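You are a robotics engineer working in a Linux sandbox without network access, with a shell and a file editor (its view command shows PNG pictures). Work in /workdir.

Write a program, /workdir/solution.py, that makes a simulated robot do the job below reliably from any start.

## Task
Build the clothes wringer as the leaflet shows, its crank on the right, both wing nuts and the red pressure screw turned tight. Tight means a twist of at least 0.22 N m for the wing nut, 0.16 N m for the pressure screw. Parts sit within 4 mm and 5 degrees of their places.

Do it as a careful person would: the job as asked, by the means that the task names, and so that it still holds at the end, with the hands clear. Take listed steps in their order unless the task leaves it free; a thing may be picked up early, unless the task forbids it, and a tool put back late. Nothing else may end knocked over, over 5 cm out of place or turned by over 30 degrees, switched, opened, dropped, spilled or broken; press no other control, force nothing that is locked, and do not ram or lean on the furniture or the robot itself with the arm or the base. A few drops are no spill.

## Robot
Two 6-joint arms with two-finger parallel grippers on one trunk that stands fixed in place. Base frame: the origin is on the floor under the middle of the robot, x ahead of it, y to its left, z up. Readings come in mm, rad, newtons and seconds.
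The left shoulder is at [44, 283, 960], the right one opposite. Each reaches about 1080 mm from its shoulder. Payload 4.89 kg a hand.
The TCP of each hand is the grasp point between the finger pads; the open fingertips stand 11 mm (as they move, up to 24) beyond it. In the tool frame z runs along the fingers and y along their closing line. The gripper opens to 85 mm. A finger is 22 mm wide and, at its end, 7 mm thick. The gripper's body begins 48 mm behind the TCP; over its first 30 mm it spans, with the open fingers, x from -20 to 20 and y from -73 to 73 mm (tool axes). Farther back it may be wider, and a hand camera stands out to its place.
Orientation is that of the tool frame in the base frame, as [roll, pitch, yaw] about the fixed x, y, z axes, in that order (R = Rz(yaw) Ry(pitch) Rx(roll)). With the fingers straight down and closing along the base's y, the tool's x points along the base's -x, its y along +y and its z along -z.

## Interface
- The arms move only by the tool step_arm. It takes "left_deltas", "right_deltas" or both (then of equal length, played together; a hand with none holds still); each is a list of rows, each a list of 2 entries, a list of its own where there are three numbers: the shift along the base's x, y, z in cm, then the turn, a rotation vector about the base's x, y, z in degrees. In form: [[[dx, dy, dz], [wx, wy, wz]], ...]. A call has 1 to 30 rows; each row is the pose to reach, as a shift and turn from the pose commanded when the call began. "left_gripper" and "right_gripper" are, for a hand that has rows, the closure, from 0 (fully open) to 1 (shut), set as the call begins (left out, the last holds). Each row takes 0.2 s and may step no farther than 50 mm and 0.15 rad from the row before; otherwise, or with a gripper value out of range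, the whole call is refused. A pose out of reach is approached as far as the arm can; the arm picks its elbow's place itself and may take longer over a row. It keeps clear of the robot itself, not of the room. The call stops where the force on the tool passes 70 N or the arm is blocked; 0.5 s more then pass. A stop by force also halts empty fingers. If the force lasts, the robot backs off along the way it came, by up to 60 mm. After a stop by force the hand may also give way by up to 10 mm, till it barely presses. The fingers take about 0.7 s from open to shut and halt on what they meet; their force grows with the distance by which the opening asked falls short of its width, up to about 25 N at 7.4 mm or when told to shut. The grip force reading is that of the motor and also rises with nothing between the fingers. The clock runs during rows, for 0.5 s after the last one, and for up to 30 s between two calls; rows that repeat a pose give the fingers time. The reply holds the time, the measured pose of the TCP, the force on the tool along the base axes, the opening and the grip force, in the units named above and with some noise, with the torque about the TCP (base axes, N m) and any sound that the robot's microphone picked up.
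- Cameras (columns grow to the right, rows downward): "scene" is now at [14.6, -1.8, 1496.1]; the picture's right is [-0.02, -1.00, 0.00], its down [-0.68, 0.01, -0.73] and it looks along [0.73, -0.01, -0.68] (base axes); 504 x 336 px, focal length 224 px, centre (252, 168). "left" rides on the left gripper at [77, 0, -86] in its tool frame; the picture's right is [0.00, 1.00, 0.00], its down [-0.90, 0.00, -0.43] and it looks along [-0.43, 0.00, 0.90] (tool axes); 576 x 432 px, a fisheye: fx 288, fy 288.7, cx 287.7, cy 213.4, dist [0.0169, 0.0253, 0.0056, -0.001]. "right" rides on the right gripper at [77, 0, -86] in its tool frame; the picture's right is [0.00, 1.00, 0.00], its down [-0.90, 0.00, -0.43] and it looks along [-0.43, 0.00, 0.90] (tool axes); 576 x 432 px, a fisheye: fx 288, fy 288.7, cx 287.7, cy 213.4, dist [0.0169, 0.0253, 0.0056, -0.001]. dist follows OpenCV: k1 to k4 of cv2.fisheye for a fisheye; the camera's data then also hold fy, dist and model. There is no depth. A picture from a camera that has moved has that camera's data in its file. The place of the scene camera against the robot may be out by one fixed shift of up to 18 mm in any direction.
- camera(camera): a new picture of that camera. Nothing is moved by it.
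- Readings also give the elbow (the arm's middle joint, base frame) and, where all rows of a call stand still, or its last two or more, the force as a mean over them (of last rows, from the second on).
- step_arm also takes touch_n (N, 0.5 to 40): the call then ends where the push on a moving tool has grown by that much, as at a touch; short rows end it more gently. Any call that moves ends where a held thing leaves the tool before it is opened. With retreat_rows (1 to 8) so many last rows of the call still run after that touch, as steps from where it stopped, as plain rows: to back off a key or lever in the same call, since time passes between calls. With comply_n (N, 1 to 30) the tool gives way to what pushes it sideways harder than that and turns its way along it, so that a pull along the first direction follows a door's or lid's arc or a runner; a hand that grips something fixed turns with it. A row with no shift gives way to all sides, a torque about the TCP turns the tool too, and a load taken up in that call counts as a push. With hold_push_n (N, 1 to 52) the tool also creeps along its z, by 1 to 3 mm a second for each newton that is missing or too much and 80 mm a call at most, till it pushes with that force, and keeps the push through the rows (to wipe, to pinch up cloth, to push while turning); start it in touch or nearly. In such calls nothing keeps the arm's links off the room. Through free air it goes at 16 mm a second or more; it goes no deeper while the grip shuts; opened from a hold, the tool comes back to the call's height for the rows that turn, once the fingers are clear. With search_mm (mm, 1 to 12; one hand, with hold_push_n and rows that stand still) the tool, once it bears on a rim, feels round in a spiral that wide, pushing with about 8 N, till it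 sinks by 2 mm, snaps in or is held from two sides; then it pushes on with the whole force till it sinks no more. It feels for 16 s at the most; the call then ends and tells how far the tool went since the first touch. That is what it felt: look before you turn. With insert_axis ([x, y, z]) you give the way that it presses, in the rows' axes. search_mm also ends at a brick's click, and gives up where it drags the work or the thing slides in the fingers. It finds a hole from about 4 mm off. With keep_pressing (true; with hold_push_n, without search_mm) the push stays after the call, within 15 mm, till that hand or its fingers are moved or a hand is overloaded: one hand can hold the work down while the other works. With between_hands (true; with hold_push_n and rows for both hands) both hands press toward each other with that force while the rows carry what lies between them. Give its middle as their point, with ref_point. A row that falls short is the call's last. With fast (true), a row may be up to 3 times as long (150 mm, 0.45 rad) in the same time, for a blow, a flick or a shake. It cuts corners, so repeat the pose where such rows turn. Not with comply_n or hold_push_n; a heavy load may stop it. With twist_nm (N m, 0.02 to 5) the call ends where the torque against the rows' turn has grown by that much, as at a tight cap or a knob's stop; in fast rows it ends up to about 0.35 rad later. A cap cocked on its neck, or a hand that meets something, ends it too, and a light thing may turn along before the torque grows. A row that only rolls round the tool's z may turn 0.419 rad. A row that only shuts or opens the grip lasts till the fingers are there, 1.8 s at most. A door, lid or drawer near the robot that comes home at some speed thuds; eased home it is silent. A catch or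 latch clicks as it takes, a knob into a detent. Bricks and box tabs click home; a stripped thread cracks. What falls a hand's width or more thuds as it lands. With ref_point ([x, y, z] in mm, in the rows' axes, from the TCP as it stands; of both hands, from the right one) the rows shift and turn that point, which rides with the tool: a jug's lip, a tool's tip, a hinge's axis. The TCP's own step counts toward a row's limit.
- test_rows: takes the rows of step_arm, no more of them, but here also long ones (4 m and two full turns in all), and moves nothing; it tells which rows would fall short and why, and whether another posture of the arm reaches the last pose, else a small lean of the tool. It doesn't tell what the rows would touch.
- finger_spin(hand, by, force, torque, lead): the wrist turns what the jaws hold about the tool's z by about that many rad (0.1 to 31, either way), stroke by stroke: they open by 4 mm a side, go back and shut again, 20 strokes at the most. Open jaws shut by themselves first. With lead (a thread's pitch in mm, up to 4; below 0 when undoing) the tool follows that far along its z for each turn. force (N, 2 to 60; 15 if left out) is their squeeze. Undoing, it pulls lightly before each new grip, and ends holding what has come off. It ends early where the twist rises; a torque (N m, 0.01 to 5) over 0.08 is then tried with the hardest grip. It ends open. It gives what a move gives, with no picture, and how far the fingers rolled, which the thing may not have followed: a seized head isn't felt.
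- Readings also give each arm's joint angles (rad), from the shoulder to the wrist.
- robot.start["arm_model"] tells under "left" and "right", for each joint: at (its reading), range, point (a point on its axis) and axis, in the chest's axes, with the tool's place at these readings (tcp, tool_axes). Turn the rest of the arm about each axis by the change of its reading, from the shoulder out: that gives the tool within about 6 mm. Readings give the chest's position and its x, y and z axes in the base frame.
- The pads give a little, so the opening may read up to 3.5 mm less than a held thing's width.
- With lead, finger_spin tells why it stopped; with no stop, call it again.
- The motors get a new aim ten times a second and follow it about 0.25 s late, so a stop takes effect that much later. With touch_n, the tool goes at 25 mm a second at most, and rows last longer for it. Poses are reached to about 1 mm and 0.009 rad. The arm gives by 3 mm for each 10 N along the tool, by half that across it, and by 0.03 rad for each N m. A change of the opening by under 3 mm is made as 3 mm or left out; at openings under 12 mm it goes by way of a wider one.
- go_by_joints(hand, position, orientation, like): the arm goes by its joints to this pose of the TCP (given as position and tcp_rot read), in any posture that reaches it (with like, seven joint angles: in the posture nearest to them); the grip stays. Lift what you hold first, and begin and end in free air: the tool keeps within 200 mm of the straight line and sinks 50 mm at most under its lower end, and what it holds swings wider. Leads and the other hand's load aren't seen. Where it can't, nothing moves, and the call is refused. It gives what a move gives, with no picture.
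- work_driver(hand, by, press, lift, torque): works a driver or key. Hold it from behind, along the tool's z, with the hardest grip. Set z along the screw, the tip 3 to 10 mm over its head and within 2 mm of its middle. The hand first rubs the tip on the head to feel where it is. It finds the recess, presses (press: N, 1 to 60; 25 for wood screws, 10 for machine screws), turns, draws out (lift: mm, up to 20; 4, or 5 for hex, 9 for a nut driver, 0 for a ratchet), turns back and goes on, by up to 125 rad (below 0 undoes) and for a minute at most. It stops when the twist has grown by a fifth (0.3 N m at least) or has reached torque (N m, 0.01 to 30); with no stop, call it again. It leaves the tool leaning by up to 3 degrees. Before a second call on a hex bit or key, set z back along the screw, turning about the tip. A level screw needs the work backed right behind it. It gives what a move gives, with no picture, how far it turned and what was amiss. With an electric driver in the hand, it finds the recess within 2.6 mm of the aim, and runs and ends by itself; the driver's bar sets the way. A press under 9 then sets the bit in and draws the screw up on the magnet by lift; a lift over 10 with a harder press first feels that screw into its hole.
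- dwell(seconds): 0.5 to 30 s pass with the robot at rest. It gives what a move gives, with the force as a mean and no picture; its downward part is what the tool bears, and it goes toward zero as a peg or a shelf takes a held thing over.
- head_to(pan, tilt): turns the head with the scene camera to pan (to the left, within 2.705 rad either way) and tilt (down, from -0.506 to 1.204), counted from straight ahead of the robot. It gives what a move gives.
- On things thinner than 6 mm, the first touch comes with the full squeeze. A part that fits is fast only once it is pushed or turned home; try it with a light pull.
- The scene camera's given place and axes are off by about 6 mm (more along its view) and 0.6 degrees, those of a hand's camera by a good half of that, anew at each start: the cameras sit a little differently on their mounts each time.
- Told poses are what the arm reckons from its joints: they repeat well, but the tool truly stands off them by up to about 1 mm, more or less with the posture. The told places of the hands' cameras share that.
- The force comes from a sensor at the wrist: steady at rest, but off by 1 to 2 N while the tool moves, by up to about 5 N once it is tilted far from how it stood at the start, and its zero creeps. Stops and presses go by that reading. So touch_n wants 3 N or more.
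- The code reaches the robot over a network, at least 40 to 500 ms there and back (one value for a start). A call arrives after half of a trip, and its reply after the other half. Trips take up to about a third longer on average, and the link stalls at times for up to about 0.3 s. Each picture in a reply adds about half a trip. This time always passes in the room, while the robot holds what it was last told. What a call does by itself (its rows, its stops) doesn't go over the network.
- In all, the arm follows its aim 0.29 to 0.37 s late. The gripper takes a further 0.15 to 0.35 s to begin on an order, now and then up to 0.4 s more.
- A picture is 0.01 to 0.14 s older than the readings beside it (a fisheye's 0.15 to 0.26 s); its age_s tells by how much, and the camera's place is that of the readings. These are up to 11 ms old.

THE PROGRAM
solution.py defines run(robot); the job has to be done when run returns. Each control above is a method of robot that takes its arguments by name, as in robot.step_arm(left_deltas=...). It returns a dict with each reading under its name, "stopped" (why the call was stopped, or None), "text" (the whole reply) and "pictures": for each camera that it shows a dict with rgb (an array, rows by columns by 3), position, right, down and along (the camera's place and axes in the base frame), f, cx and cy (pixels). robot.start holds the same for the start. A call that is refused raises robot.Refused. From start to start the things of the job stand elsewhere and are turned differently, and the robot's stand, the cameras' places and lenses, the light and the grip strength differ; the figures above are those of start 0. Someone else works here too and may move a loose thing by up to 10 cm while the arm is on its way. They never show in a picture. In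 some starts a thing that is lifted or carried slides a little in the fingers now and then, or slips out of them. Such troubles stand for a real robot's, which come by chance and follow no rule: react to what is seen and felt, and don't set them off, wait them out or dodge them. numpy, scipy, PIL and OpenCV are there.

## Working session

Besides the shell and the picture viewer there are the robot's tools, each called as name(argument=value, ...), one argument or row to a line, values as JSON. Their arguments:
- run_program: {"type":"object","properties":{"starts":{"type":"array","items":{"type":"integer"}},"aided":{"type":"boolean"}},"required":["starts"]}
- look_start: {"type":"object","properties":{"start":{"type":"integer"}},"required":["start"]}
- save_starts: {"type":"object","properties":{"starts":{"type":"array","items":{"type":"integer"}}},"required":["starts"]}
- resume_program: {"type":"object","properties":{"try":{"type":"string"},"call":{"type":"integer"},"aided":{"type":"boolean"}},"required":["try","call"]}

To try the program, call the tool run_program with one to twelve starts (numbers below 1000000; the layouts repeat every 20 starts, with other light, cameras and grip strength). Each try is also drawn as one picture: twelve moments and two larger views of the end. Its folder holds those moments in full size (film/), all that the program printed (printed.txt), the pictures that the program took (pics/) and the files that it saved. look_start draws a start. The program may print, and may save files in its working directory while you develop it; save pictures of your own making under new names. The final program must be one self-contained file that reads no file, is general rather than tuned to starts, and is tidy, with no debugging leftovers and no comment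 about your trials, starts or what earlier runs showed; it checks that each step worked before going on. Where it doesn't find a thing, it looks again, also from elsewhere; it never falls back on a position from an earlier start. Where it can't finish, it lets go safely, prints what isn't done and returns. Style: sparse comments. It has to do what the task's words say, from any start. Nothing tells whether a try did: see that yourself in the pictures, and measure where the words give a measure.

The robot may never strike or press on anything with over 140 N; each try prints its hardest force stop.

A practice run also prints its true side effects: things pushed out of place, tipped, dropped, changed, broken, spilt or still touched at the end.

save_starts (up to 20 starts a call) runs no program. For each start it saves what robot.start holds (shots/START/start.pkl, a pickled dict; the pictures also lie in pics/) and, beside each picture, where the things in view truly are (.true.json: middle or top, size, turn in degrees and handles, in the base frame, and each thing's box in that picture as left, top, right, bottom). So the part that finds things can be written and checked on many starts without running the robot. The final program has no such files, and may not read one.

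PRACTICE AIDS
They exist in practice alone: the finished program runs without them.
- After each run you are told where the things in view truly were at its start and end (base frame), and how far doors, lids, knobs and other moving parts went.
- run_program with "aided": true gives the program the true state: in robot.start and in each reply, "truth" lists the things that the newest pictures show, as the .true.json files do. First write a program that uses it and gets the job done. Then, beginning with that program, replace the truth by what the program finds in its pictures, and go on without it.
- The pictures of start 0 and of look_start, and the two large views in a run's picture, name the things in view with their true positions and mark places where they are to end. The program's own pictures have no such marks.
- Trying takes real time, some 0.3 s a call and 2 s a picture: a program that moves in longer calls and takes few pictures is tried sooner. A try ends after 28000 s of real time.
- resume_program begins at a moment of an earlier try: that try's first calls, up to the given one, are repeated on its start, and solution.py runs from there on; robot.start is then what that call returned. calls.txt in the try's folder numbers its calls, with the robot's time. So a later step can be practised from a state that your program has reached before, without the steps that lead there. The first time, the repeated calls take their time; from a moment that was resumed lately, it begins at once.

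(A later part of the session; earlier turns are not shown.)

resume_program(
  try="014_start9",
  call=88,
)

```text
start 9: the program ran to its end; ended at 292 s after 77 calls; force stops 0; side effects: wringer low1 is still touched; picture: runs/015_start9/film.png
truly, at the start (base frame, mm): wringer frame middle [789.0, 12.0, 855.0], turned -90.0 degrees; drip pan middle [785.0, 361.0, 756.0], turned 5.0 degrees; wooden bearing middle [659.0, -41.0, 760.0], turned -142.0 degrees; brass bearing middle [616.0, 83.0, 763.0], turned 32.0 degrees; wooden bearing middle [596.0, 132.0, 760.0], turned -30.0 degrees; brass bearing middle [542.0, -113.0, 754.0], turned -78.0 degrees; crank roller middle [733.0, -219.0, 771.0], turned 0.0 degrees; plain roller middle [704.0, 286.0, 771.0], turned 0.0 degrees; leaf spring middle [699.0, -263.0, 761.0], turned 0.0 degrees; top bar middle [703.0, 223.0, 766.0], turned -177.0 degrees; feed board middle [643.0, -325.0, 766.0], turned 4.0 degrees; wing nut middle [571.0, 39.0, 755.0], turned -101.0 degrees; wing nut middle [577.0, -59.0, 755.0], turned -11.0 degrees; pressure screw middle [609.0, -98.0, 780.0], turned 0.0 degrees; red mailer left inner wall middle [690.0, -458.0, 741.0], turned to 0.0 degrees (shut 90.0, open 0.0); wringer parts board middle [729.0, 12.0, 764.0], turned -90.0 degrees
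truly, at the end (base frame, mm): wringer frame middle [789.0, 14.0, 855.0], turned -89.0 degrees; drip pan middle [789.0, 15.0, 778.0], turned -90.0 degrees; wooden bearing middle [659.0, -41.0, 760.0], turned -142.0 degrees; brass bearing middle [616.0, 83.0, 763.0], turned 32.0 degrees; wooden bearing middle [790.0, 122.0, 942.0], turned -89.0 degrees; brass bearing middle [542.0, -113.0, 754.0], turned -78.0 degrees; crank roller middle [733.0, -220.0, 771.0], turned 0.0 degrees; plain roller middle [704.0, 286.0, 771.0], turned 0.0 degrees; leaf spring middle [698.0, -263.0, 761.0], turned 0.0 degrees; top bar middle [703.0, 223.0, 766.0], turned -177.0 degrees; feed board middle [643.0, -325.0, 766.0], turned 4.0 degrees; wing nut middle [571.0, 38.0, 755.0], turned -102.0 degrees; wing nut middle [577.0, -59.0, 755.0], turned -11.0 degrees; pressure screw middle [609.0, -98.0, 780.0], turned 0.0 degrees; wringer parts board middle [729.0, 12.0, 764.0], turned -90.0 degrees; leaflet middle [1036.0, 113.0, 873.0], turned -95.0 degrees
truly, parts that move: red mailer left inner wall turns from 90 (shut) to 0 (open) degrees: 0 at the start, 0 to 0 on the way, 0 at the end; red mailer left front ear turns from 90 (shut) to 0 (open) degrees: -0 at the start, -0 to -0 on the way, -0 at the end; red mailer left wall top turns from 90 (shut) to 0 (open) degrees: 0 at the start, 0 to 0 on the way, 0 at the end
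right (-2.6 0.0 1.2)
-6(1.0 0.0 -0.7) -9(-0.2 -0.8 0.2) -12(-3.0 -0.9 0.4) -16(-2.1 1.3 2.0) -22(-2.6 1.8 0.7) -30(-4.8 1.0 2.8)
x -0.1:-1.2 -0.6:3.2 -1.2:5.5 -2.7:4.7 -2.8:4.1 -2.9:4.6 -1.5:-8.1 0.3:-7.2 1.7:-2.9 1.7:-2.1
y -1.3:12.0 -1.4:6.8 -1.4:1.7 -1.1:0.3 -1.2:2.7 -1.2:3.8 -0.6:-2.4 0.2:-8.2 0.0:-9.7 1.7:-11.2
0 {'touch_n': 8} True (0.2 -0.7 -3.2 -0.2 0.2 -0.0) (0.2 -0.2 1.2) 269
0 {'touch_n': 8, 'comply_n': 1} True (-0.3 1.2 -7.7 0.1 -0.3 0.4) (-8.5 -1.7 5.5) 276
1 {'touch_n': 8, 'comply_n': 1.5} True (0.1 0.8 -5.1 0.1 0.2 -0.0) (-0.3 0.0 -0.3) 283
-1.2 {'touch_n': 4} True (-1.2 0.6 -4.8 0.1 -0.2 -0.1) (-0.3 0.5 0.5) 290
time: 291.6
left_position: [802.8, 175.7, 1001.9]
left_tcp_rot: [2.321, 0.499, -0.173]
left_contact_
```

```bash
cd /workdir && ls && wc -l src/*.py dev/*.py
```

```text
build.py
dev
kin.py
mk.sh
pics
runs
shots
solution.py
src
start0
tmp
tool.py
truth.py
up.py
   185 src/a_geom.py
   142 src/b_shapes.py
   209 src/c_vision.py
   154 src/d_kin.py
    96 src/e_kinds.py
   231 src/e_search.py
   167 src/f_cell.py
   213 src/g_plan.py
   320 src/h_hands.py
    30 dev/collect.py
    41 dev/ds.py
    22 dev/dv.py
    22 dev/e1.py
    73 dev/e2.py
    33 dev/e3.py
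    22 dev/e4.py
    29 dev/fake.py
     7 dev/gr.py
    34 dev/m1.py
    20 dev/m2.py
    19 dev/m3.py
    26 dev/m4.py
    47 dev/main.py
    69 dev/shapes.py
    24 dev/sv.py
     8 dev/t1.py
    14 dev/t2.py
    47 dev/x0.py
    42 dev/x1.py
    19 dev/x2.py
  2365 total
```

```bash
cd /workdir && cat src/a_geom.py src/b_shapes.py
```

```text
import copy
import itertools
from collections import namedtuple
from functools import cached_property, lru_cache

import cv2
import numpy as np
from scipy.spatial import ConvexHull
from scipy.spatial.distance import cdist
from scipy.spatial.transform import Rotation

# ---------------------------------------------------------------- geometry (mm, 4x4 poses)

EX, EY, EZ = np.eye(3)


def unit(v):
    v = np.asarray(v, float)
    return v / np.linalg.norm(v, axis=-1, keepdims=True)


def pose(p=(0, 0, 0), R=np.eye(3)):
    T = np.eye(4)
    T[:3, :3], T[:3, 3] = R, p
    return T


def shift(x=0, y=0, z=0):
    return pose((x, y, z))


def rotation(vector):
    return Rotation.from_rotvec(vector).as_matrix()


def rotvec(R):
    return Rotation.from_matrix(R[..., :3, :3]).as_rotvec()


def turn(axis, degrees):
    return pose(R=rotation(unit(axis) * np.radians(degrees)))


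def rx(degrees):
    return turn(EX, degrees)


def ry(degrees):
    return turn(EY, degrees)


def rz(degrees):
    return turn(EZ, degrees)


def inv(T):
    return pose(-T[:3, :3].T @ T[:3, 3], T[:3, :3].T)


def place(T, points):
    return np.asarray(points, float) @ T[:3, :3].T + T[:3, 3]


def nudged(T, d):
    """T shifted by d[:3] and turned about its own origin by d[3:], in the outer axes."""
    return pose(T[:3, 3] + d[:3], rotation(d[3:]) @ T[:3, :3])


def difference(A, B):
    return np.r_[A[:3, 3] - B[:3, 3], rotvec(A[:3, :3] @ B[:3, :3].T)]


def apart(A, B):
    d = difference(A, B)
    return np.linalg.norm(d[:3]), np.degrees(np.linalg.norm(d[3:]))


def blend(A, B, share):
    return nudged(A, share * difference(B, A))


def heading(T):
    return np.degrees(np.arctan2(T[1, 0], T[0, 0]))


def slope(a, b=EZ):
    return np.degrees(np.arccos(np.clip(unit(a) @ unit(b), -1, 1)))


def box(x, y, z):
    return np.array([(a, b, c) for a in x for b in y for c in z], float)


def prism(outline, axis, ends):
    return np.array([np.insert(np.array(p, float), axis, e) for p in outline for e in ends])


def rod(axis, profile, at=(0, 0), sides=20):
    """A convex turned body; profile holds (place along the axis, radius)."""
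    a = np.arange(sides) * 2 * np.pi / sides
    ring = np.c_[np.cos(a), np.sin(a)]
    return np.vstack([np.insert(at + r * ring, axis, s, axis=1) for s, r in profile])


def mirrored(axis, *solids):
    sign = np.where(np.arange(3) == axis, -1, 1)
    return [s * k for s in solids for k in (1, sign)]


class Shape:
    """A union of convex solids, with points along its edges; rims are circles drawn on its faces."""

    def __init__(self, solids, step, rims=()):
        self.corners = np.vstack(solids)
        self.low, self.high = np.array([s.min(0) for s in solids]), np.array([s.max(0) for s in solids])
        self.middle = (self.low.min(0) + self.high.max(0)) / 2
        self.half = (self.high.max(0) - self.low.min(0)) / 2
        planes, edges = [], []
        for solid in solids:
            hull = ConvexHull(solid)
            planes.append(np.unique(hull.equations.round(5), axis=0))
            for i, (corners, neighbours) in enumerate(zip(hull.simplices, hull.neighbors)):
                for k, j in enumerate(neighbours):
                    n, m = hull.equations[[i, j], :3]
                    if i < j and n @ m < 0.9995:
                        a, b = solid[np.delete(corners, k)]
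                        count = max(1, round(np.linalg.norm(b - a) / step))
                        share = np.linalg.norm(b - a) / step / count
                        edges += [np.r_[a + (b - a) * (s + 0.5) / count, unit(b - a), n, m, share]
                                  for s in range(count)]
        self.planes = np.vstack(planes)
        self.first = np.cumsum([0] + [len(p) for p in planes[:-1]])
        edges = np.array(edges)
        p, n, m = edges[:, :3], edges[:, 6:9], edges[:, 9:12]
        square = lambda a, b: unit(a - b * (a * b).sum(1, keepdims=True))
        seam = ((self.distance(p + 0.3 * square(m, n) - 0.05 * n) < 0)
                & (self.distance(p + 0.3 * square(m, n) + 0.05 * n) > 0))
        seam |= ((self.distance(p + 0.3 * square(n, m) - 0.05 * m) < 0)
                 & (self.distance(p + 0.3 * square(n, m) + 0.05 * m) > 0))
        edges = [edges[~seam & (self.distance(p) > -0.02)]]
        for x, y, z, radius, up in rims:
            count = max(10, round(2 * np.pi * radius / min(step, 2)))
            for a in np.arange(count) * 2 * np.pi / count:
                out = np.array([np.cos(a), np.sin(a), 0])
                edges.append(np.r_[(x, y, z) + radius * out, np.cross(EZ, out), up * EZ, up * EZ, 1][None])
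        edges = np.vstack(edges)
        self.points, self.tangents, self.left, self.right = (edges[:, k:k + 3] for k in (0, 3, 6, 9))
        self.shares = edges[:, 12]
        bend = (self.left * self.right).sum(1)
        self.sharp = (bend < 0.8) | (bend > 0.9999)

    def distance(self, points):
        """A lower bound of the distance to the shape, below zero inside it."""
        d = points @ self.planes[:, :3].T + self.planes[:, 3]
        return np.maximum.reduceat(d, self.first, axis=1).min(1)

    def gap(self, points):
        """As distance, but exact at the corners of boxes."""
        d = np.maximum.reduceat(points @ self.planes[:, :3].T + self.planes[:, 3], self.first, axis=1)
        beyond = np.maximum(np.maximum(self.low - points[:, None], points[:, None] - self.high), 0)
        return np.where(d > 0, np.maximum(d, np.sqrt((beyond * beyond).sum(2))), d).min(1)

    @cached_property
    def spheres(self):
        step = 4 + self.half.max() / 25
        axes = [np.linspace(-h + step / 3, h - step / 3, int(2 * h / step) + 1) for h in self.half]
        points = self.middle + box(*axes)
        points = points[self.gap(points) < step / 3]
        return np.c_[points, np.full(len(points), step / 2)]

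    def blocks(self, eye, points, through=False):
        """Whether the shape lies on the line from the eye to each point (or on its extension)."""
        start = self.planes[:, :3] @ eye + self.planes[:, 3] + 0.05
        rate = (points - eye) @ self.planes[:, :3].T
        rate[np.abs(rate) < 1e-9] = 1e-9
        t = -start / rate
        enter = np.maximum.reduceat(np.where(rate < 0, t, 0), self.first, axis=1)
        leave = np.minimum.reduceat(np.where(rate > 0, t, 1e3 if through else 1), self.first, axis=1)
        return (enter < leave).any(1)

    def seen_edges(self, eye):
        sight = eye - self.points
        a, b = (sight * self.left).sum(1) > 0, (sight * self.right).sum(1) > 0
        index = np.flatnonzero((a != b) | (a & self.sharp))
        return index[~self.blocks(eye, self.points[index])]


# ---------------------------------------------------------------- the wringer, its parts and the hand
# Frame axes: origin under the middle of the base, x away from the robot, y to the left.
# Long parts lie along their own x; a bearing's x is its axle, a nut's or screw's x runs through its wings.

POST_Y, POST_TOP, STUD_X, STUD_TOP, PEG_X, PEG_TOP, SLOT_FLOOR = 110, 178, 14, 212, -42, 112, 70
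BOARD_THICKNESS, BOARD_FRONT = 9, -225


def frame_shape():
    faces = (POST_Y - 8, POST_Y + 8)
    prong = prism([(8, SLOT_FLOOR), (19.3, SLOT_FLOOR), (19.3, POST_TOP), (10, POST_TOP), (8, 174)], 1, faces)
    post = [prism([(-56, 20), (56, 20), (56, 25.5), (19.3, 50), (-19.3, 50), (-56, 25.5)], 1, faces),
            box((-19.3, 19.3), faces, (50, SLOT_FLOOR)), *mirrored(0, prong),
            prism([(-19.3, 64), (-19.3, 94), (-66.5, 94), (-66.5, 88)], 1, faces),
            rod(2, [(94, 4), (PEG_TOP - 2, 4), (PEG_TOP, 2.5)], (PEG_X, POST_Y), 12)]
    studs = [rod(2, [(POST_TOP, 3), (STUD_TOP - 2, 3), (STUD_TOP, 2)], (-s * STUD_X, s * POST_Y), 12) for s in (1, -1)]
    ribs = mirrored(0, box((31, 37), (-68, 68), (20, 24)))
    return Shape([box((-66, 66), (-128, 128), (0, 20)), *mirrored(1, *post), *ribs, *studs], 4)


def bearing_shape(back, groove, chamfer, mouth, half_groove, half_mouth):
    horn = [(half_groove, groove), (12.85, groove), (12.85, mouth), (half_mouth, mouth), (half_groove, chamfer)]
    flange = [box((8.8, 12.6), (-12.85, 12.85), (back, groove)), *mirrored(1, prism(horn, 0, (8.8, 12.6)))]
    walls = mirrored(1, box((-8.8, 8.8), (half_groove, 6.9), (groove, mouth)))
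    return Shape([box((-8.8, 8.8), (-6.9, 6.9), (back, groove)), *walls, *mirrored(0, *flange)], 1.5)


def roller_shape(crank):
    solids = [rod(0, [(-78.2, 17), (-76.2, 19), (76.2, 19), (78.2, 17)], sides=32),
              rod(0, [(-94.5, 7.3), (94.5, 7.3)], sides=16),
              rod(0, [(-126, 4.2), (131 if crank else 126, 4.2)], sides=12)]
    if crank:
        solids += [box((131, 139), (-9, 9), (-70, 9)),
                   rod(0, [(139, 5.5), (171, 11), (181, 10), (185, 7)], (0, -62), 16)]
    return Shape(solids, 4)


def spring_shape():
    arch = [(0, 17.2), (24, 16.1), (48, 12.7), (100, 0), (120, 0)]
    leaves = [prism([a, b, (b[0], b[1] + t), (a[0], a[1] + t)], 1, (-6.7, 6.7))
              for a, b, t in zip(arch, arch[1:], (6, 6, 3, 3))]
    return Shape(mirrored(0, *leaves, box((120, 128), (-12, 12), (0, 3)))
                 + [box((-7.5, 7.5), (-7.4, 7.4), (16, 23.5))], 3)


def bar_shape():
    holes = [(s * POST_Y, s * STUD_X, z, 3.75, up) for s in (1, -1) for z, up in ((0, -1), (20, 1))]
    return Shape([box((-128, 128), (-24, 24), (0, 20))], 4, holes + [(0, 0, 20, 12, 1), (0, 0, 20, 5.5, 1)])


def feed_shape():
    holes = [(s * POST_Y, 4.3, z, 4.7, up) for s in (1, -1) for z, up in ((0, -1), (8.7, 1))]
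    return Shape([box((-125.5, 125.5), (-23, 22.4), (0, 8.7)), box((-125.5, 125.5), (-23, -12.5), (8.7, 20.4))], 4, holes)


def pan_shape():
    arc = np.radians([0, 30, 60, 90])
    outline = [(a * (x - 6 + 6 * np.cos(t)), b * (y - 6 + 6 * np.sin(t)), z)
               for x, y, z in ((98.7, 28.6, 15), (96, 26.5, 0)) for a in (1, -1) for b in (1, -1) for t in arc]
    return Shape([np.array(outline)], 4)


def nut_shape():
    wing = [(5.5, 2.1), (7.8, 2.1), (19.1, 10.9), (18.7, 15.8), (17.75, 19.8), (12.7, 21.1), (9.7, 18.5), (5.9, 8.55)]
    return Shape([rod(2, [(0, 7.5), (8.3, 7.5)], sides=16), *mirrored(0, prism(wing, 1, (-2, 2)))], 1.5,
                 [(0, 0, 0, 3.2, -1), (0, 0, 8.3, 3.2, 1)])


def screw_shape():
    handle = [(s * x, t * y, 45.5 + u * z) for x, y, z in ((25, 4, 4), (23, 6, 4), (23, 4, 6))
              for s, t, u in itertools.product((1, -1), repeat=3)]
    return Shape([rod(2, [(0, 4.2), (1, 4.8), (35, 4.8)], sides=12), rod(2, [(35, 9), (53, 9)], sides=16),
                  np.array(handle)], 2)


def fixtures_shape():
    """The rests, cradles, block and pegs of the parts board."""
    rests = [box((x - 4, x + 4), (y - 21, y + 21), (0, 7)) for x in (-26, -155) for y in (195, -347)]
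    cradles = [box((x + d - 5, x + d + 5), (y - 14, y + 14), (0, 26))
               for x, y in ((-86, 274), (-90, -205)) for d in (-86, 86)]
    pegs = [box((-182.3, -177.7), (y - 2.3, y + 2.3), (0, 8)) for y in (20, -40)]
    return Shape([*rests, *cradles, *pegs, box((40, 60), (-252, -242), (0, 15)),
                  box((-195, -165), (-125, -95), (0, 40))], 4)


FRAME = frame_shape()
FIXTURES = fixtures_shape()
BOARD = Shape([box((BOARD_FRONT, 105), (-390, 390), (-BOARD_THICKNESS, 0))], 8)
TABLE = Shape([box((-290, 600), (-1100, 700), (-70, -BOARD_THICKNESS))], 2000)
KEEP_OUT = Shape([box((112, 600), (-1100, -60), (-10, 135)), box((175, 600), (-1100, 500), (-10, 275))], 2000)
LAYER = Shape([box((-280, 130), (-480, 480), (-BOARD_THICKNESS, 30))], 2000)
TRUNK = Shape([box((-300, 50), (-90, 90), (0, 1600)), box((-300, 190), (-520, 520), (0, 860))], 2000)


def fingertip(width):
    """How far beyond the TCP the fingertips stand at this opening."""
    return np.sqrt(57.5 ** 2 - (width / 2 - 5.7) ** 2) - 33


def pads_shape(width):
    a, t = width / 2, fingertip(width)
    outline = [(s * (5 + 6 * np.cos(k)), t - 6 + 6 * np.sin(k)) for s in (1, -1) for k in np.linspace(0, np.pi / 2, 5)]
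    outline += [(11, t - 37.5), (-11, t - 37.5)]
    rubber = prism(np.multiply(outline, (0.98, 1)), 1, (a, a + 1.4))
    return Shape(mirrored(1, rubber, prism(outline, 1, (a + 1.4, a + 6.5))), 2)


@lru_cache(None)
def hand_shape(width):
    """What a hand hides from a camera."""
    a, t = width / 2, fingertip(width)
    finger = [box((-12, 12), (a - 0.5, a + 7.5), (t - 38, t + 1)),
              prism([(a + 6, t - 6), (a + 12, t - 7), (a + 16, t - 36), (a + 6, t - 38)], 0, (-9, 9)),
              prism([(a, t - 44), (a + 8, t - 37), (a + 33, t - 45), (70, -75), (62, -95), (6, -80)], 0, (-21, 21))]
    return Shape(mirrored(1, *finger) + [box((-22, 22), (-30, 30), (-100, -47)),
                                         rod(2, [(-300, 39), (-98, 39)], sides=8)], 2000)


def beads(a, b, radius, spacing=1.0):
    count = int(np.linalg.norm(np.subtract(a, b)) / (radius * spacing)) + 2
    return np.c_[np.linspace(a, b, count), np.full(count, radius)]


@lru_cache(None)
def hand_spheres(width):
    a, t = width / 2, fingertip(width)
    swing = np.arcsin(np.clip((a - 5.7) / 57.5, -1, 1))
    knuckle = (30.6 + 31.7 * np.cos(0.6 - swing), -83 + 31.7 * np.sin(0.6 - swing))
    finger = [beads((x, a + 3.25, t - start), (x, a + 3.25, t - 34), 3.25, 1.7)
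              for x, start in ((-7.6, 5), (-2.7, 3.25), (2.7, 3.25), (7.6, 5))]
    finger += [beads((x, a + 7.5, t - 11), (x, a + 10, t - 36), 4, 1.6) for x in (-4, 4)]
    for x in (-1, 0, 1):
        finger += [beads((8 * x, a + 7, t - 44), (13 * x, 12.7, -77), 7, 1.5),
                   beads((8 * x, a + 25, t - 50), (13 * x, *knuckle), 7.5, 1.5),
                   beads((8 * x, a + 12, t - 44), (8 * x, a + 18, t - 46), 7)[1:2]]
    finger = np.vstack(finger)
    ring = [(25 * np.cos(k), 25 * np.sin(k), -113, 15) for k in np.arange(8) * np.pi / 4]
    palm = [(x, y, z, 12) for x in (-9, 9) for y, z in ((-12, -60), (0, -59), (12, -60), (-32, -82), (32, -82))]
    camera = [(82, 0, -97, 19), (58, 0, -111, 12), (-37, 0, -92, 20), (-37, 0, -106, 20), (0, 0, -85, 24)]
    return np.vstack([finger, finger * (1, -1, 1, 1), ring, palm, camera, beads((0, 0, -135), (0, 0, -262), 41, 0.7)])
```

```bash
cd /workdir && cat src/e_kinds.py src/f_cell.py
```

```text
# ---------------------------------------------------------------- the kinds of parts

Grasp = namedtuple("Grasp", "T width cost")
UPRIGHT = [np.eye(4)]
EITHER_WAY = [np.eye(4), rz(180)]
ANY_SIDE = [np.eye(4), rx(180), rx(90), ry(90)]
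RUBBER = Shape([rod(0, [(-78, 19), (78, 19)])], 50)
HANDLE = Shape([box((-25, 25), (-6, 6), (39.5, 51.5)), rod(2, [(35, 9), (53, 9)])], 50)


class Kind:
    """rests: the attitudes in which it lies. twins: poses in its own axes that leave it looking the same.
    holds: the ways to pinch it. stances: the poses about its seat in which it may be let go, with their costs.
    way: the offsets from the seat by which it comes in, the nearest first."""

    def __init__(self, name, shape, colour, rests=UPRIGHT, seats=(), twins=EITHER_WAY, painted=None, holds=(),
                 stances=((np.eye(4), 0),), way=()):
        self.name, self.shape, self.colour, self.rests, self.seats, self.twins = name, shape, colour, rests, seats, twins
        self.painted, self.holds, self.way = painted or shape, holds, np.array(way, float)
        self.stances = [(T @ twin, cost) for T, cost in stances for twin in twins]
        self.long = shape.half.max() > 50

    @cached_property
    def grasps(self):
        grasps = []
        for hold in self.holds:
            some = list(pinches(*hold))
            hands = carried([grasp.T for grasp in some], hand_spheres(round(some[0].width) + 5))
            grasps += itertools.compress(some, clearance(hands, [(self.shape, np.eye(4))], 2) > 1.2)
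        return grasps


def pinches(closing, width, spots, depths, asides=(0,), cost=0.0):
    """Grasps from all round the closing axis. spots: x, y, z and cost; depths: how far the fingertips pass them."""
    z = unit(np.cross(closing, EY if closing[0] else EX))
    for lean, flip in itertools.product(range(0, 360, 15), (0, 180)):
        R = turn(closing, lean) @ pose(R=np.c_[np.cross(closing, z), closing, z]) @ rz(flip)
        for spot, depth, aside in itertools.product(spots, depths, asides):
            yield Grasp(shift(*spot[:3]) @ R @ shift(aside, 0, depth - fingertip(width)), width,
                        cost + spot[3] + (max(depths) - depth) / 8 + abs(aside) / 12 + 0.5 * abs(np.sin(np.radians(2 * lean))))


def spread_along(y, z, reach, balance=0):
    return [(x, y, z, abs(x - balance) / 30) for x in np.linspace(-reach, reach, 7)]


def rocked(half_width, rolls, rises):
    return [(shift(z=rise + half_width * abs(np.sin(np.radians(roll)))) @ rx(roll), (roll / 12) ** 2 + rise / 4)
            for roll in rolls for rise in rises]


def bearing_holds(z):
    spot, depths, asides = [(0, 0, z, 0)], (-5, -2, 1, 4, 8), (-7, 0, 7)
    return [(EX, 25.2, spot, depths, asides), (EY, 25.7, spot, depths[2:], asides, 1), (EZ, 2 * z, spot, depths[2:], asides, 1)]


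def rises(*heights):
    return np.outer(heights, EZ)


ANY_YAW = [(rz(yaw), 0) for yaw in range(0, 180, 15)]
STAND = Kind("frame", FRAME, None)
PAN = Kind("drip pan", pan_shape(), "slate", seats=[shift(z=20) @ rz(90)],
           holds=[(EY, 57.5, spread_along(0, 14.5, 66), (4.5, 6.5, 9))], stances=rocked(26.5, (0, -8, 8, -15, 15), (0, 3)),
           way=[(0, 0, 14), (-90, 0, 105)])
WOOD = Kind("wooden bearing", bearing_shape(0, 11.8, 17.9, 22, 5.45, 9.9), "walnut", ANY_SIDE,
            [shift(0, s * POST_Y, SLOT_FLOOR) @ rz(90) for s in (1, -1)], holds=bearing_holds(11), way=rises(113, 155))
CRANK = Kind("crank roller", roller_shape(True), "white", [rx(-90), rx(90)], [shift(z=86) @ rz(-90)], UPRIGHT, RUBBER,
             [(rx(roll)[:3, 1], 38, spread_along(0, 0, 60, 25)[1:], (5, 12)) for roll in range(0, 180, 20)],
             [(rx(roll), (roll / 40) ** 2) for roll in range(-90, 91, 10)], rises(101, 145))
ROLLER = Kind("plain roller", roller_shape(False), "white", seats=[shift(z=124) @ rz(90)], painted=RUBBER,
              holds=[(EY, 38, spread_along(0, 0, 60), (5, 12))], stances=[(rx(roll), 0) for roll in range(0, 360, 15)],
              way=rises(63, 107))
BRASS = Kind("brass bearing", bearing_shape(28, 10.2, 3.9, 0, 6, 9.4), "brass", ANY_SIDE,
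             [shift(0, s * POST_Y, 118) @ rz(90) for s in (1, -1)], holds=bearing_holds(14), way=rises(65, 107))
SPRING = Kind("leaf spring", spring_shape(), "navy", [np.eye(4), rx(90)], [shift(z=146) @ rz(90)],
              holds=[(EY, 14.8, [(0, 0, 19.7, 0)], (5, 10)), (EZ, 7.5, [(0, 0, 19.7, 0)], (4, 9)),
                     (EY, 13.4, [(s * x, 0, z, x / 25) for x, z in ((30, 18), (48, 15), (66, 10)) for s in (1, -1)], (4, 8))],
              stances=rocked(12, (0, -10, 10, -20, 20), (0,)), way=rises(37, 80))
BAR = Kind("top bar", bar_shape(), "pale", [np.eye(4), rx(180)], [shift(z=POST_TOP) @ rz(90)],
           holds=[(EY, 48, spread_along(0, 10, 84), (3, 7, 11)), (EZ, 20, spread_along(0, 10, 75), (-12, -8, -2))],
           way=rises(38, 60))
NUT = Kind("wing nut", nut_shape(), "steel", [rx(115), np.eye(4), rx(90), rx(160)],
           [shift(-s * STUD_X, s * POST_Y, STUD_TOP - 6) for s in (1, -1)],
           holds=[(EX, 38, [(0, 0, 13, 0)], (2.5, 3.3, 4.2, 7), (-7.5, -6, 0, 6, 7.5), 1), (EY, 4, [(0, 0, 16, 0)], (3, 5, 14), (-6, 0, 6))],
           stances=ANY_YAW, way=rises(10, 35))
SCREW = Kind("pressure screw", screw_shape(), "red", [rx(90), np.eye(4)], [shift(z=POST_TOP + 1)], painted=HANDLE,
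             holds=[(EX, 50, [(0, 0, 45.5, 0)], (3, 5, 8), (-6, 0, 6), 1), (EY, 18, [(0, 0, 45, 0)], (5, 9))],
             stances=ANY_YAW, way=rises(23, 50))
FEED = Kind("feed board", feed_shape(), "pale", [np.eye(4), rx(-165), rx(90)], [shift(-46.3, 0, 94) @ rz(-90)], UPRIGHT,
            holds=[(EY, 45.4, spread_along(-0.3, 4.4, 84), (2.5, 5, 8)), (EY, 10.5, spread_along(-17.7, 15, 93), (2, 4.5), (0,), 0.5),
                   (unit((0, 10.5, 20.4)), 23, spread_along(-17.7, 10.2, 75), (5, 9), (0,), 0.5)],
            way=[(0, 0, 22), (-40, 0, 40)])
LEAFLET = [PAN, WOOD, CRANK, ROLLER, BRASS, SPRING, BAR, NUT, SCREW, FEED]


# ---------------------------------------------------------------- the robot and what it knows of the table

OPEN = 85
AIMS = np.array([rz(azimuth) @ ry(-lean) @ DOWN @ rz(roll) for lean in (5, 20, 35, 50, 65, 80)
                 for azimuth in range(0, 360, 90 if lean < 10 else 20) for roll in range(0, 360, 45)])


class Setback(Exception):
    """A step went wrong and has to be thought over."""


class Part:
    def __init__(self, kind):
        self.kind, self.shape = kind, kind.shape
        self.T, self.seated, self.views, self.failed = None, False, [], []

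    @property
    def middle(self):
        return place(self.T, self.shape.middle)


class Arm:
    def __init__(self, name, side, start):
        self.name, self.side = name, side
        self.linkage = Linkage(side, np.add(start["chest position"], start["arm_model"][name]["point"][0]))
        self.home = shift(500, side * 440, 1080) @ DOWN
        self.mount, self.load, self.grip, self.other, self.way_out = np.eye(4), None, None, None, []
        self.read(start)
        self.parked = self.cloud([self.home])

    def read(self, reply):
        get = lambda key: np.array(reply[f"{self.name}_{key}"], float)
        self.T = pose(get("position"), Rotation.from_euler("xyz", get("tcp_rot")).as_matrix())
        self.q, self.width = np.delete(get("joint angles"), 2), float(get("gripper_width"))
        self.force, self.torque = get("contact_force"), get("wrist_torque")
        if self.load:
            self.load.T = self.T @ self.grip

    def hand(self, width=None):
        """The spheres of the hand and its load, in the tool's axes."""
        spheres = hand_spheres(round(self.width if width is None else width))
        return np.vstack([spheres, carried(self.grip, self.load.shape.spheres)[0]]) if self.load else spheres

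    def cloud(self, poses=()):
        qs = self.linkage.joints(poses, 0.1) if len(poses) else self.q
        return Cloud(self.linkage.spheres(qs, self.hand()).reshape(-1, 4)), np.eye(4)

    def blocker(self):
        return hand_shape(round(self.width)), self.T


class Cell:
    def __init__(self, robot):
        self.robot = robot
        self.arms = [Arm("left", 1, robot.start), Arm("right", -1, robot.start)]
        self.arms[0].other, self.arms[1].other = self.arms[::-1]
        self.board, self.frame, self.parts = None, None, []

    def bodies(self, *without):
        """The frame and the parts, as pairs of shape and pose."""
        return [(FRAME, self.frame)] + [(p.shape, p.T) for p in self.parts if p.T is not None and p not in without]

    def obstacles(self, *without):
        if self.frame is None:
            return [(TRUNK, np.eye(4))]
        held = [arm.load for arm in self.arms]
        return ([(shape, self.board) for shape in (TABLE, BOARD, FIXTURES, KEEP_OUT)] + [(TRUNK, np.eye(4))]
                + self.bodies(*without, *held))

    def surroundings(self, arm):
        """What an arm keeps clear of on its free ways."""
        return self.obstacles() + [arm.other.cloud()] + ([] if self.board is None else [(LAYER, self.board)])

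    def follow(self, arm, poses, width=None, **options):
        """Plays tool poses as rows; returns whether a touch or a twist ended them early."""
        base = arm.T
        if width is not None:
            options[arm.name + "_gripper"] = float(np.clip(1 - width / 85.3, 0, 1))
        for k in range(0, len(poses), 30):
            steps = [difference(T, base) for T in poses[k:k + 30]]
            rows = [[(d[:3] / 10).tolist(), np.degrees(d[3:]).tolist()] for d in steps]
            try:
                reply = self.robot.step_arm(**{arm.name + "_deltas": rows}, **options)
            except self.robot.Refused as error:
                raise Setback(f"a move was refused: {error}")
            for each in self.arms:
                each.read(reply)
            stopped = reply["stopped"] or ""
            if "left the tool" in stopped:
                raise Setback("the part slipped out of the fingers")
            if "as much as was asked" in stopped:
                return True
            if stopped or "out of reach" in reply["text"]:
                raise Setback(stopped or "a pose was out of reach")
            base = poses[k:k + 30][-1]
        return False

    def line(self, arm, goal, pace=30, **options):
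        """Moves the tool straight to the goal, by pace mm a row."""
        mm, degrees = apart(goal, arm.T)
        count = int(max(mm / pace, degrees / 7)) + 1
        return self.follow(arm, [blend(arm.T, goal, (k + 1) / count) for k in range(count)] + [goal], **options)

    def run(self, arm, goals, **options):
        return any(self.line(arm, goal, **options) for goal in goals)

    def settle(self, arm, goal):
        for _ in range(3):
            mm, degrees = apart(goal, arm.T)
            if mm < 0.25 and degrees < 0.12:
                break
            self.line(arm, goal, 10)

    def jaws(self, arm, width):
        self.follow(arm, [arm.T], width)

    def path_to(self, arm, goal, width=None):
        q = arm.linkage.joints(goal, 0.05)
        if np.isnan(q).any():
            return None
        hand = np.unique(np.vstack([arm.hand(), arm.hand(width)]), axis=0)
        return find_path(arm.linkage, arm.q, q, hand, self.surroundings(arm))

    def travel(self, arm, goal, width=None, path=None):
        path = self.path_to(arm, goal, width) if path is None else path
        if path is None:
            raise Setback("there is no free way for the arm")
        self.follow(arm, timed(arm.linkage, path) + [goal], width)

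    def park(self, arm):
        if apart(arm.T, arm.home)[0] > 20:
            self.travel(arm, arm.home)

    def view(self, arm):
        picture = self.robot.camera(camera=arm.name)["pictures"][arm.name]
        return View(picture, arm.name, arm.mount, [(each.width, each.T) for each in (arm, arm.other)])

    def look(self, arm, points, distance, lean=25, unlike=(), hiders=(), shun=(), width=OPEN):
        """Takes a picture of the points from about this distance and lean, and from another side than the
        views in unlike. Returns None where the arm finds no such place."""
        centre, tools, reaches = points.mean(0), np.tile(AIMS @ ry(18), (3, 1, 1)), np.repeat((1, 1.3, 1.7), len(AIMS))
        sights = np.tile(AIMS[:, :3, 2], (3, 1))
        tools[:, :3, 3] = centre - distance * reaches[:, None] * sights - tools[:, :3, :3] @ LENS
        qs = arm.linkage.joints(tools, -0.05)
        costs = 0.5 * np.abs(qs - arm.q).max(1) + strain(qs) + np.abs(slope(sights, -EZ) - lean) / 25 + 4 * (reaches - 1)
        for view in unlike:
            costs += np.maximum(50 - slope(sights, centre - view.eye), 0) / 15
            costs += np.maximum(60 - slope(tools[:, :3, 1], view.T[:3, 0]), 0) / 60 * (view.name == arm.name)
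        options = [(costs[k], qs[k], tools[k]) for k in np.argsort(costs)[:np.isfinite(costs).sum()]]
        obstacles, hand, rated = self.surroundings(arm) + list(shun), arm.hand(width), []
        for cost, q, T in options:
            if len(rated) > 4 and cost > sorted(r[0] for r in rated)[2]:
                break
            if clearance(arm.linkage.spheres(q, hand), obstacles, 18)[0] >= 18:
                eye = place(T, LENS)
                seen = unit(points - eye) @ T[:3, :3] @ SIGHT > 0.72
                for shape, at in [(hand_shape(width), T), arm.other.blocker(), *hiders]:
                    seen &= ~shape.blocks(place(inv(at), eye), place(inv(at), points))
                rated.append((cost + 6 * (1 - seen.mean()), T))
        for _, T in sorted(rated, key=lambda r: r[0])[:6]:
            path = self.path_to(arm, T, width)
            if path is not None:
                self.travel(arm, T, width, path)
                return self.view(arm)
        return None
```

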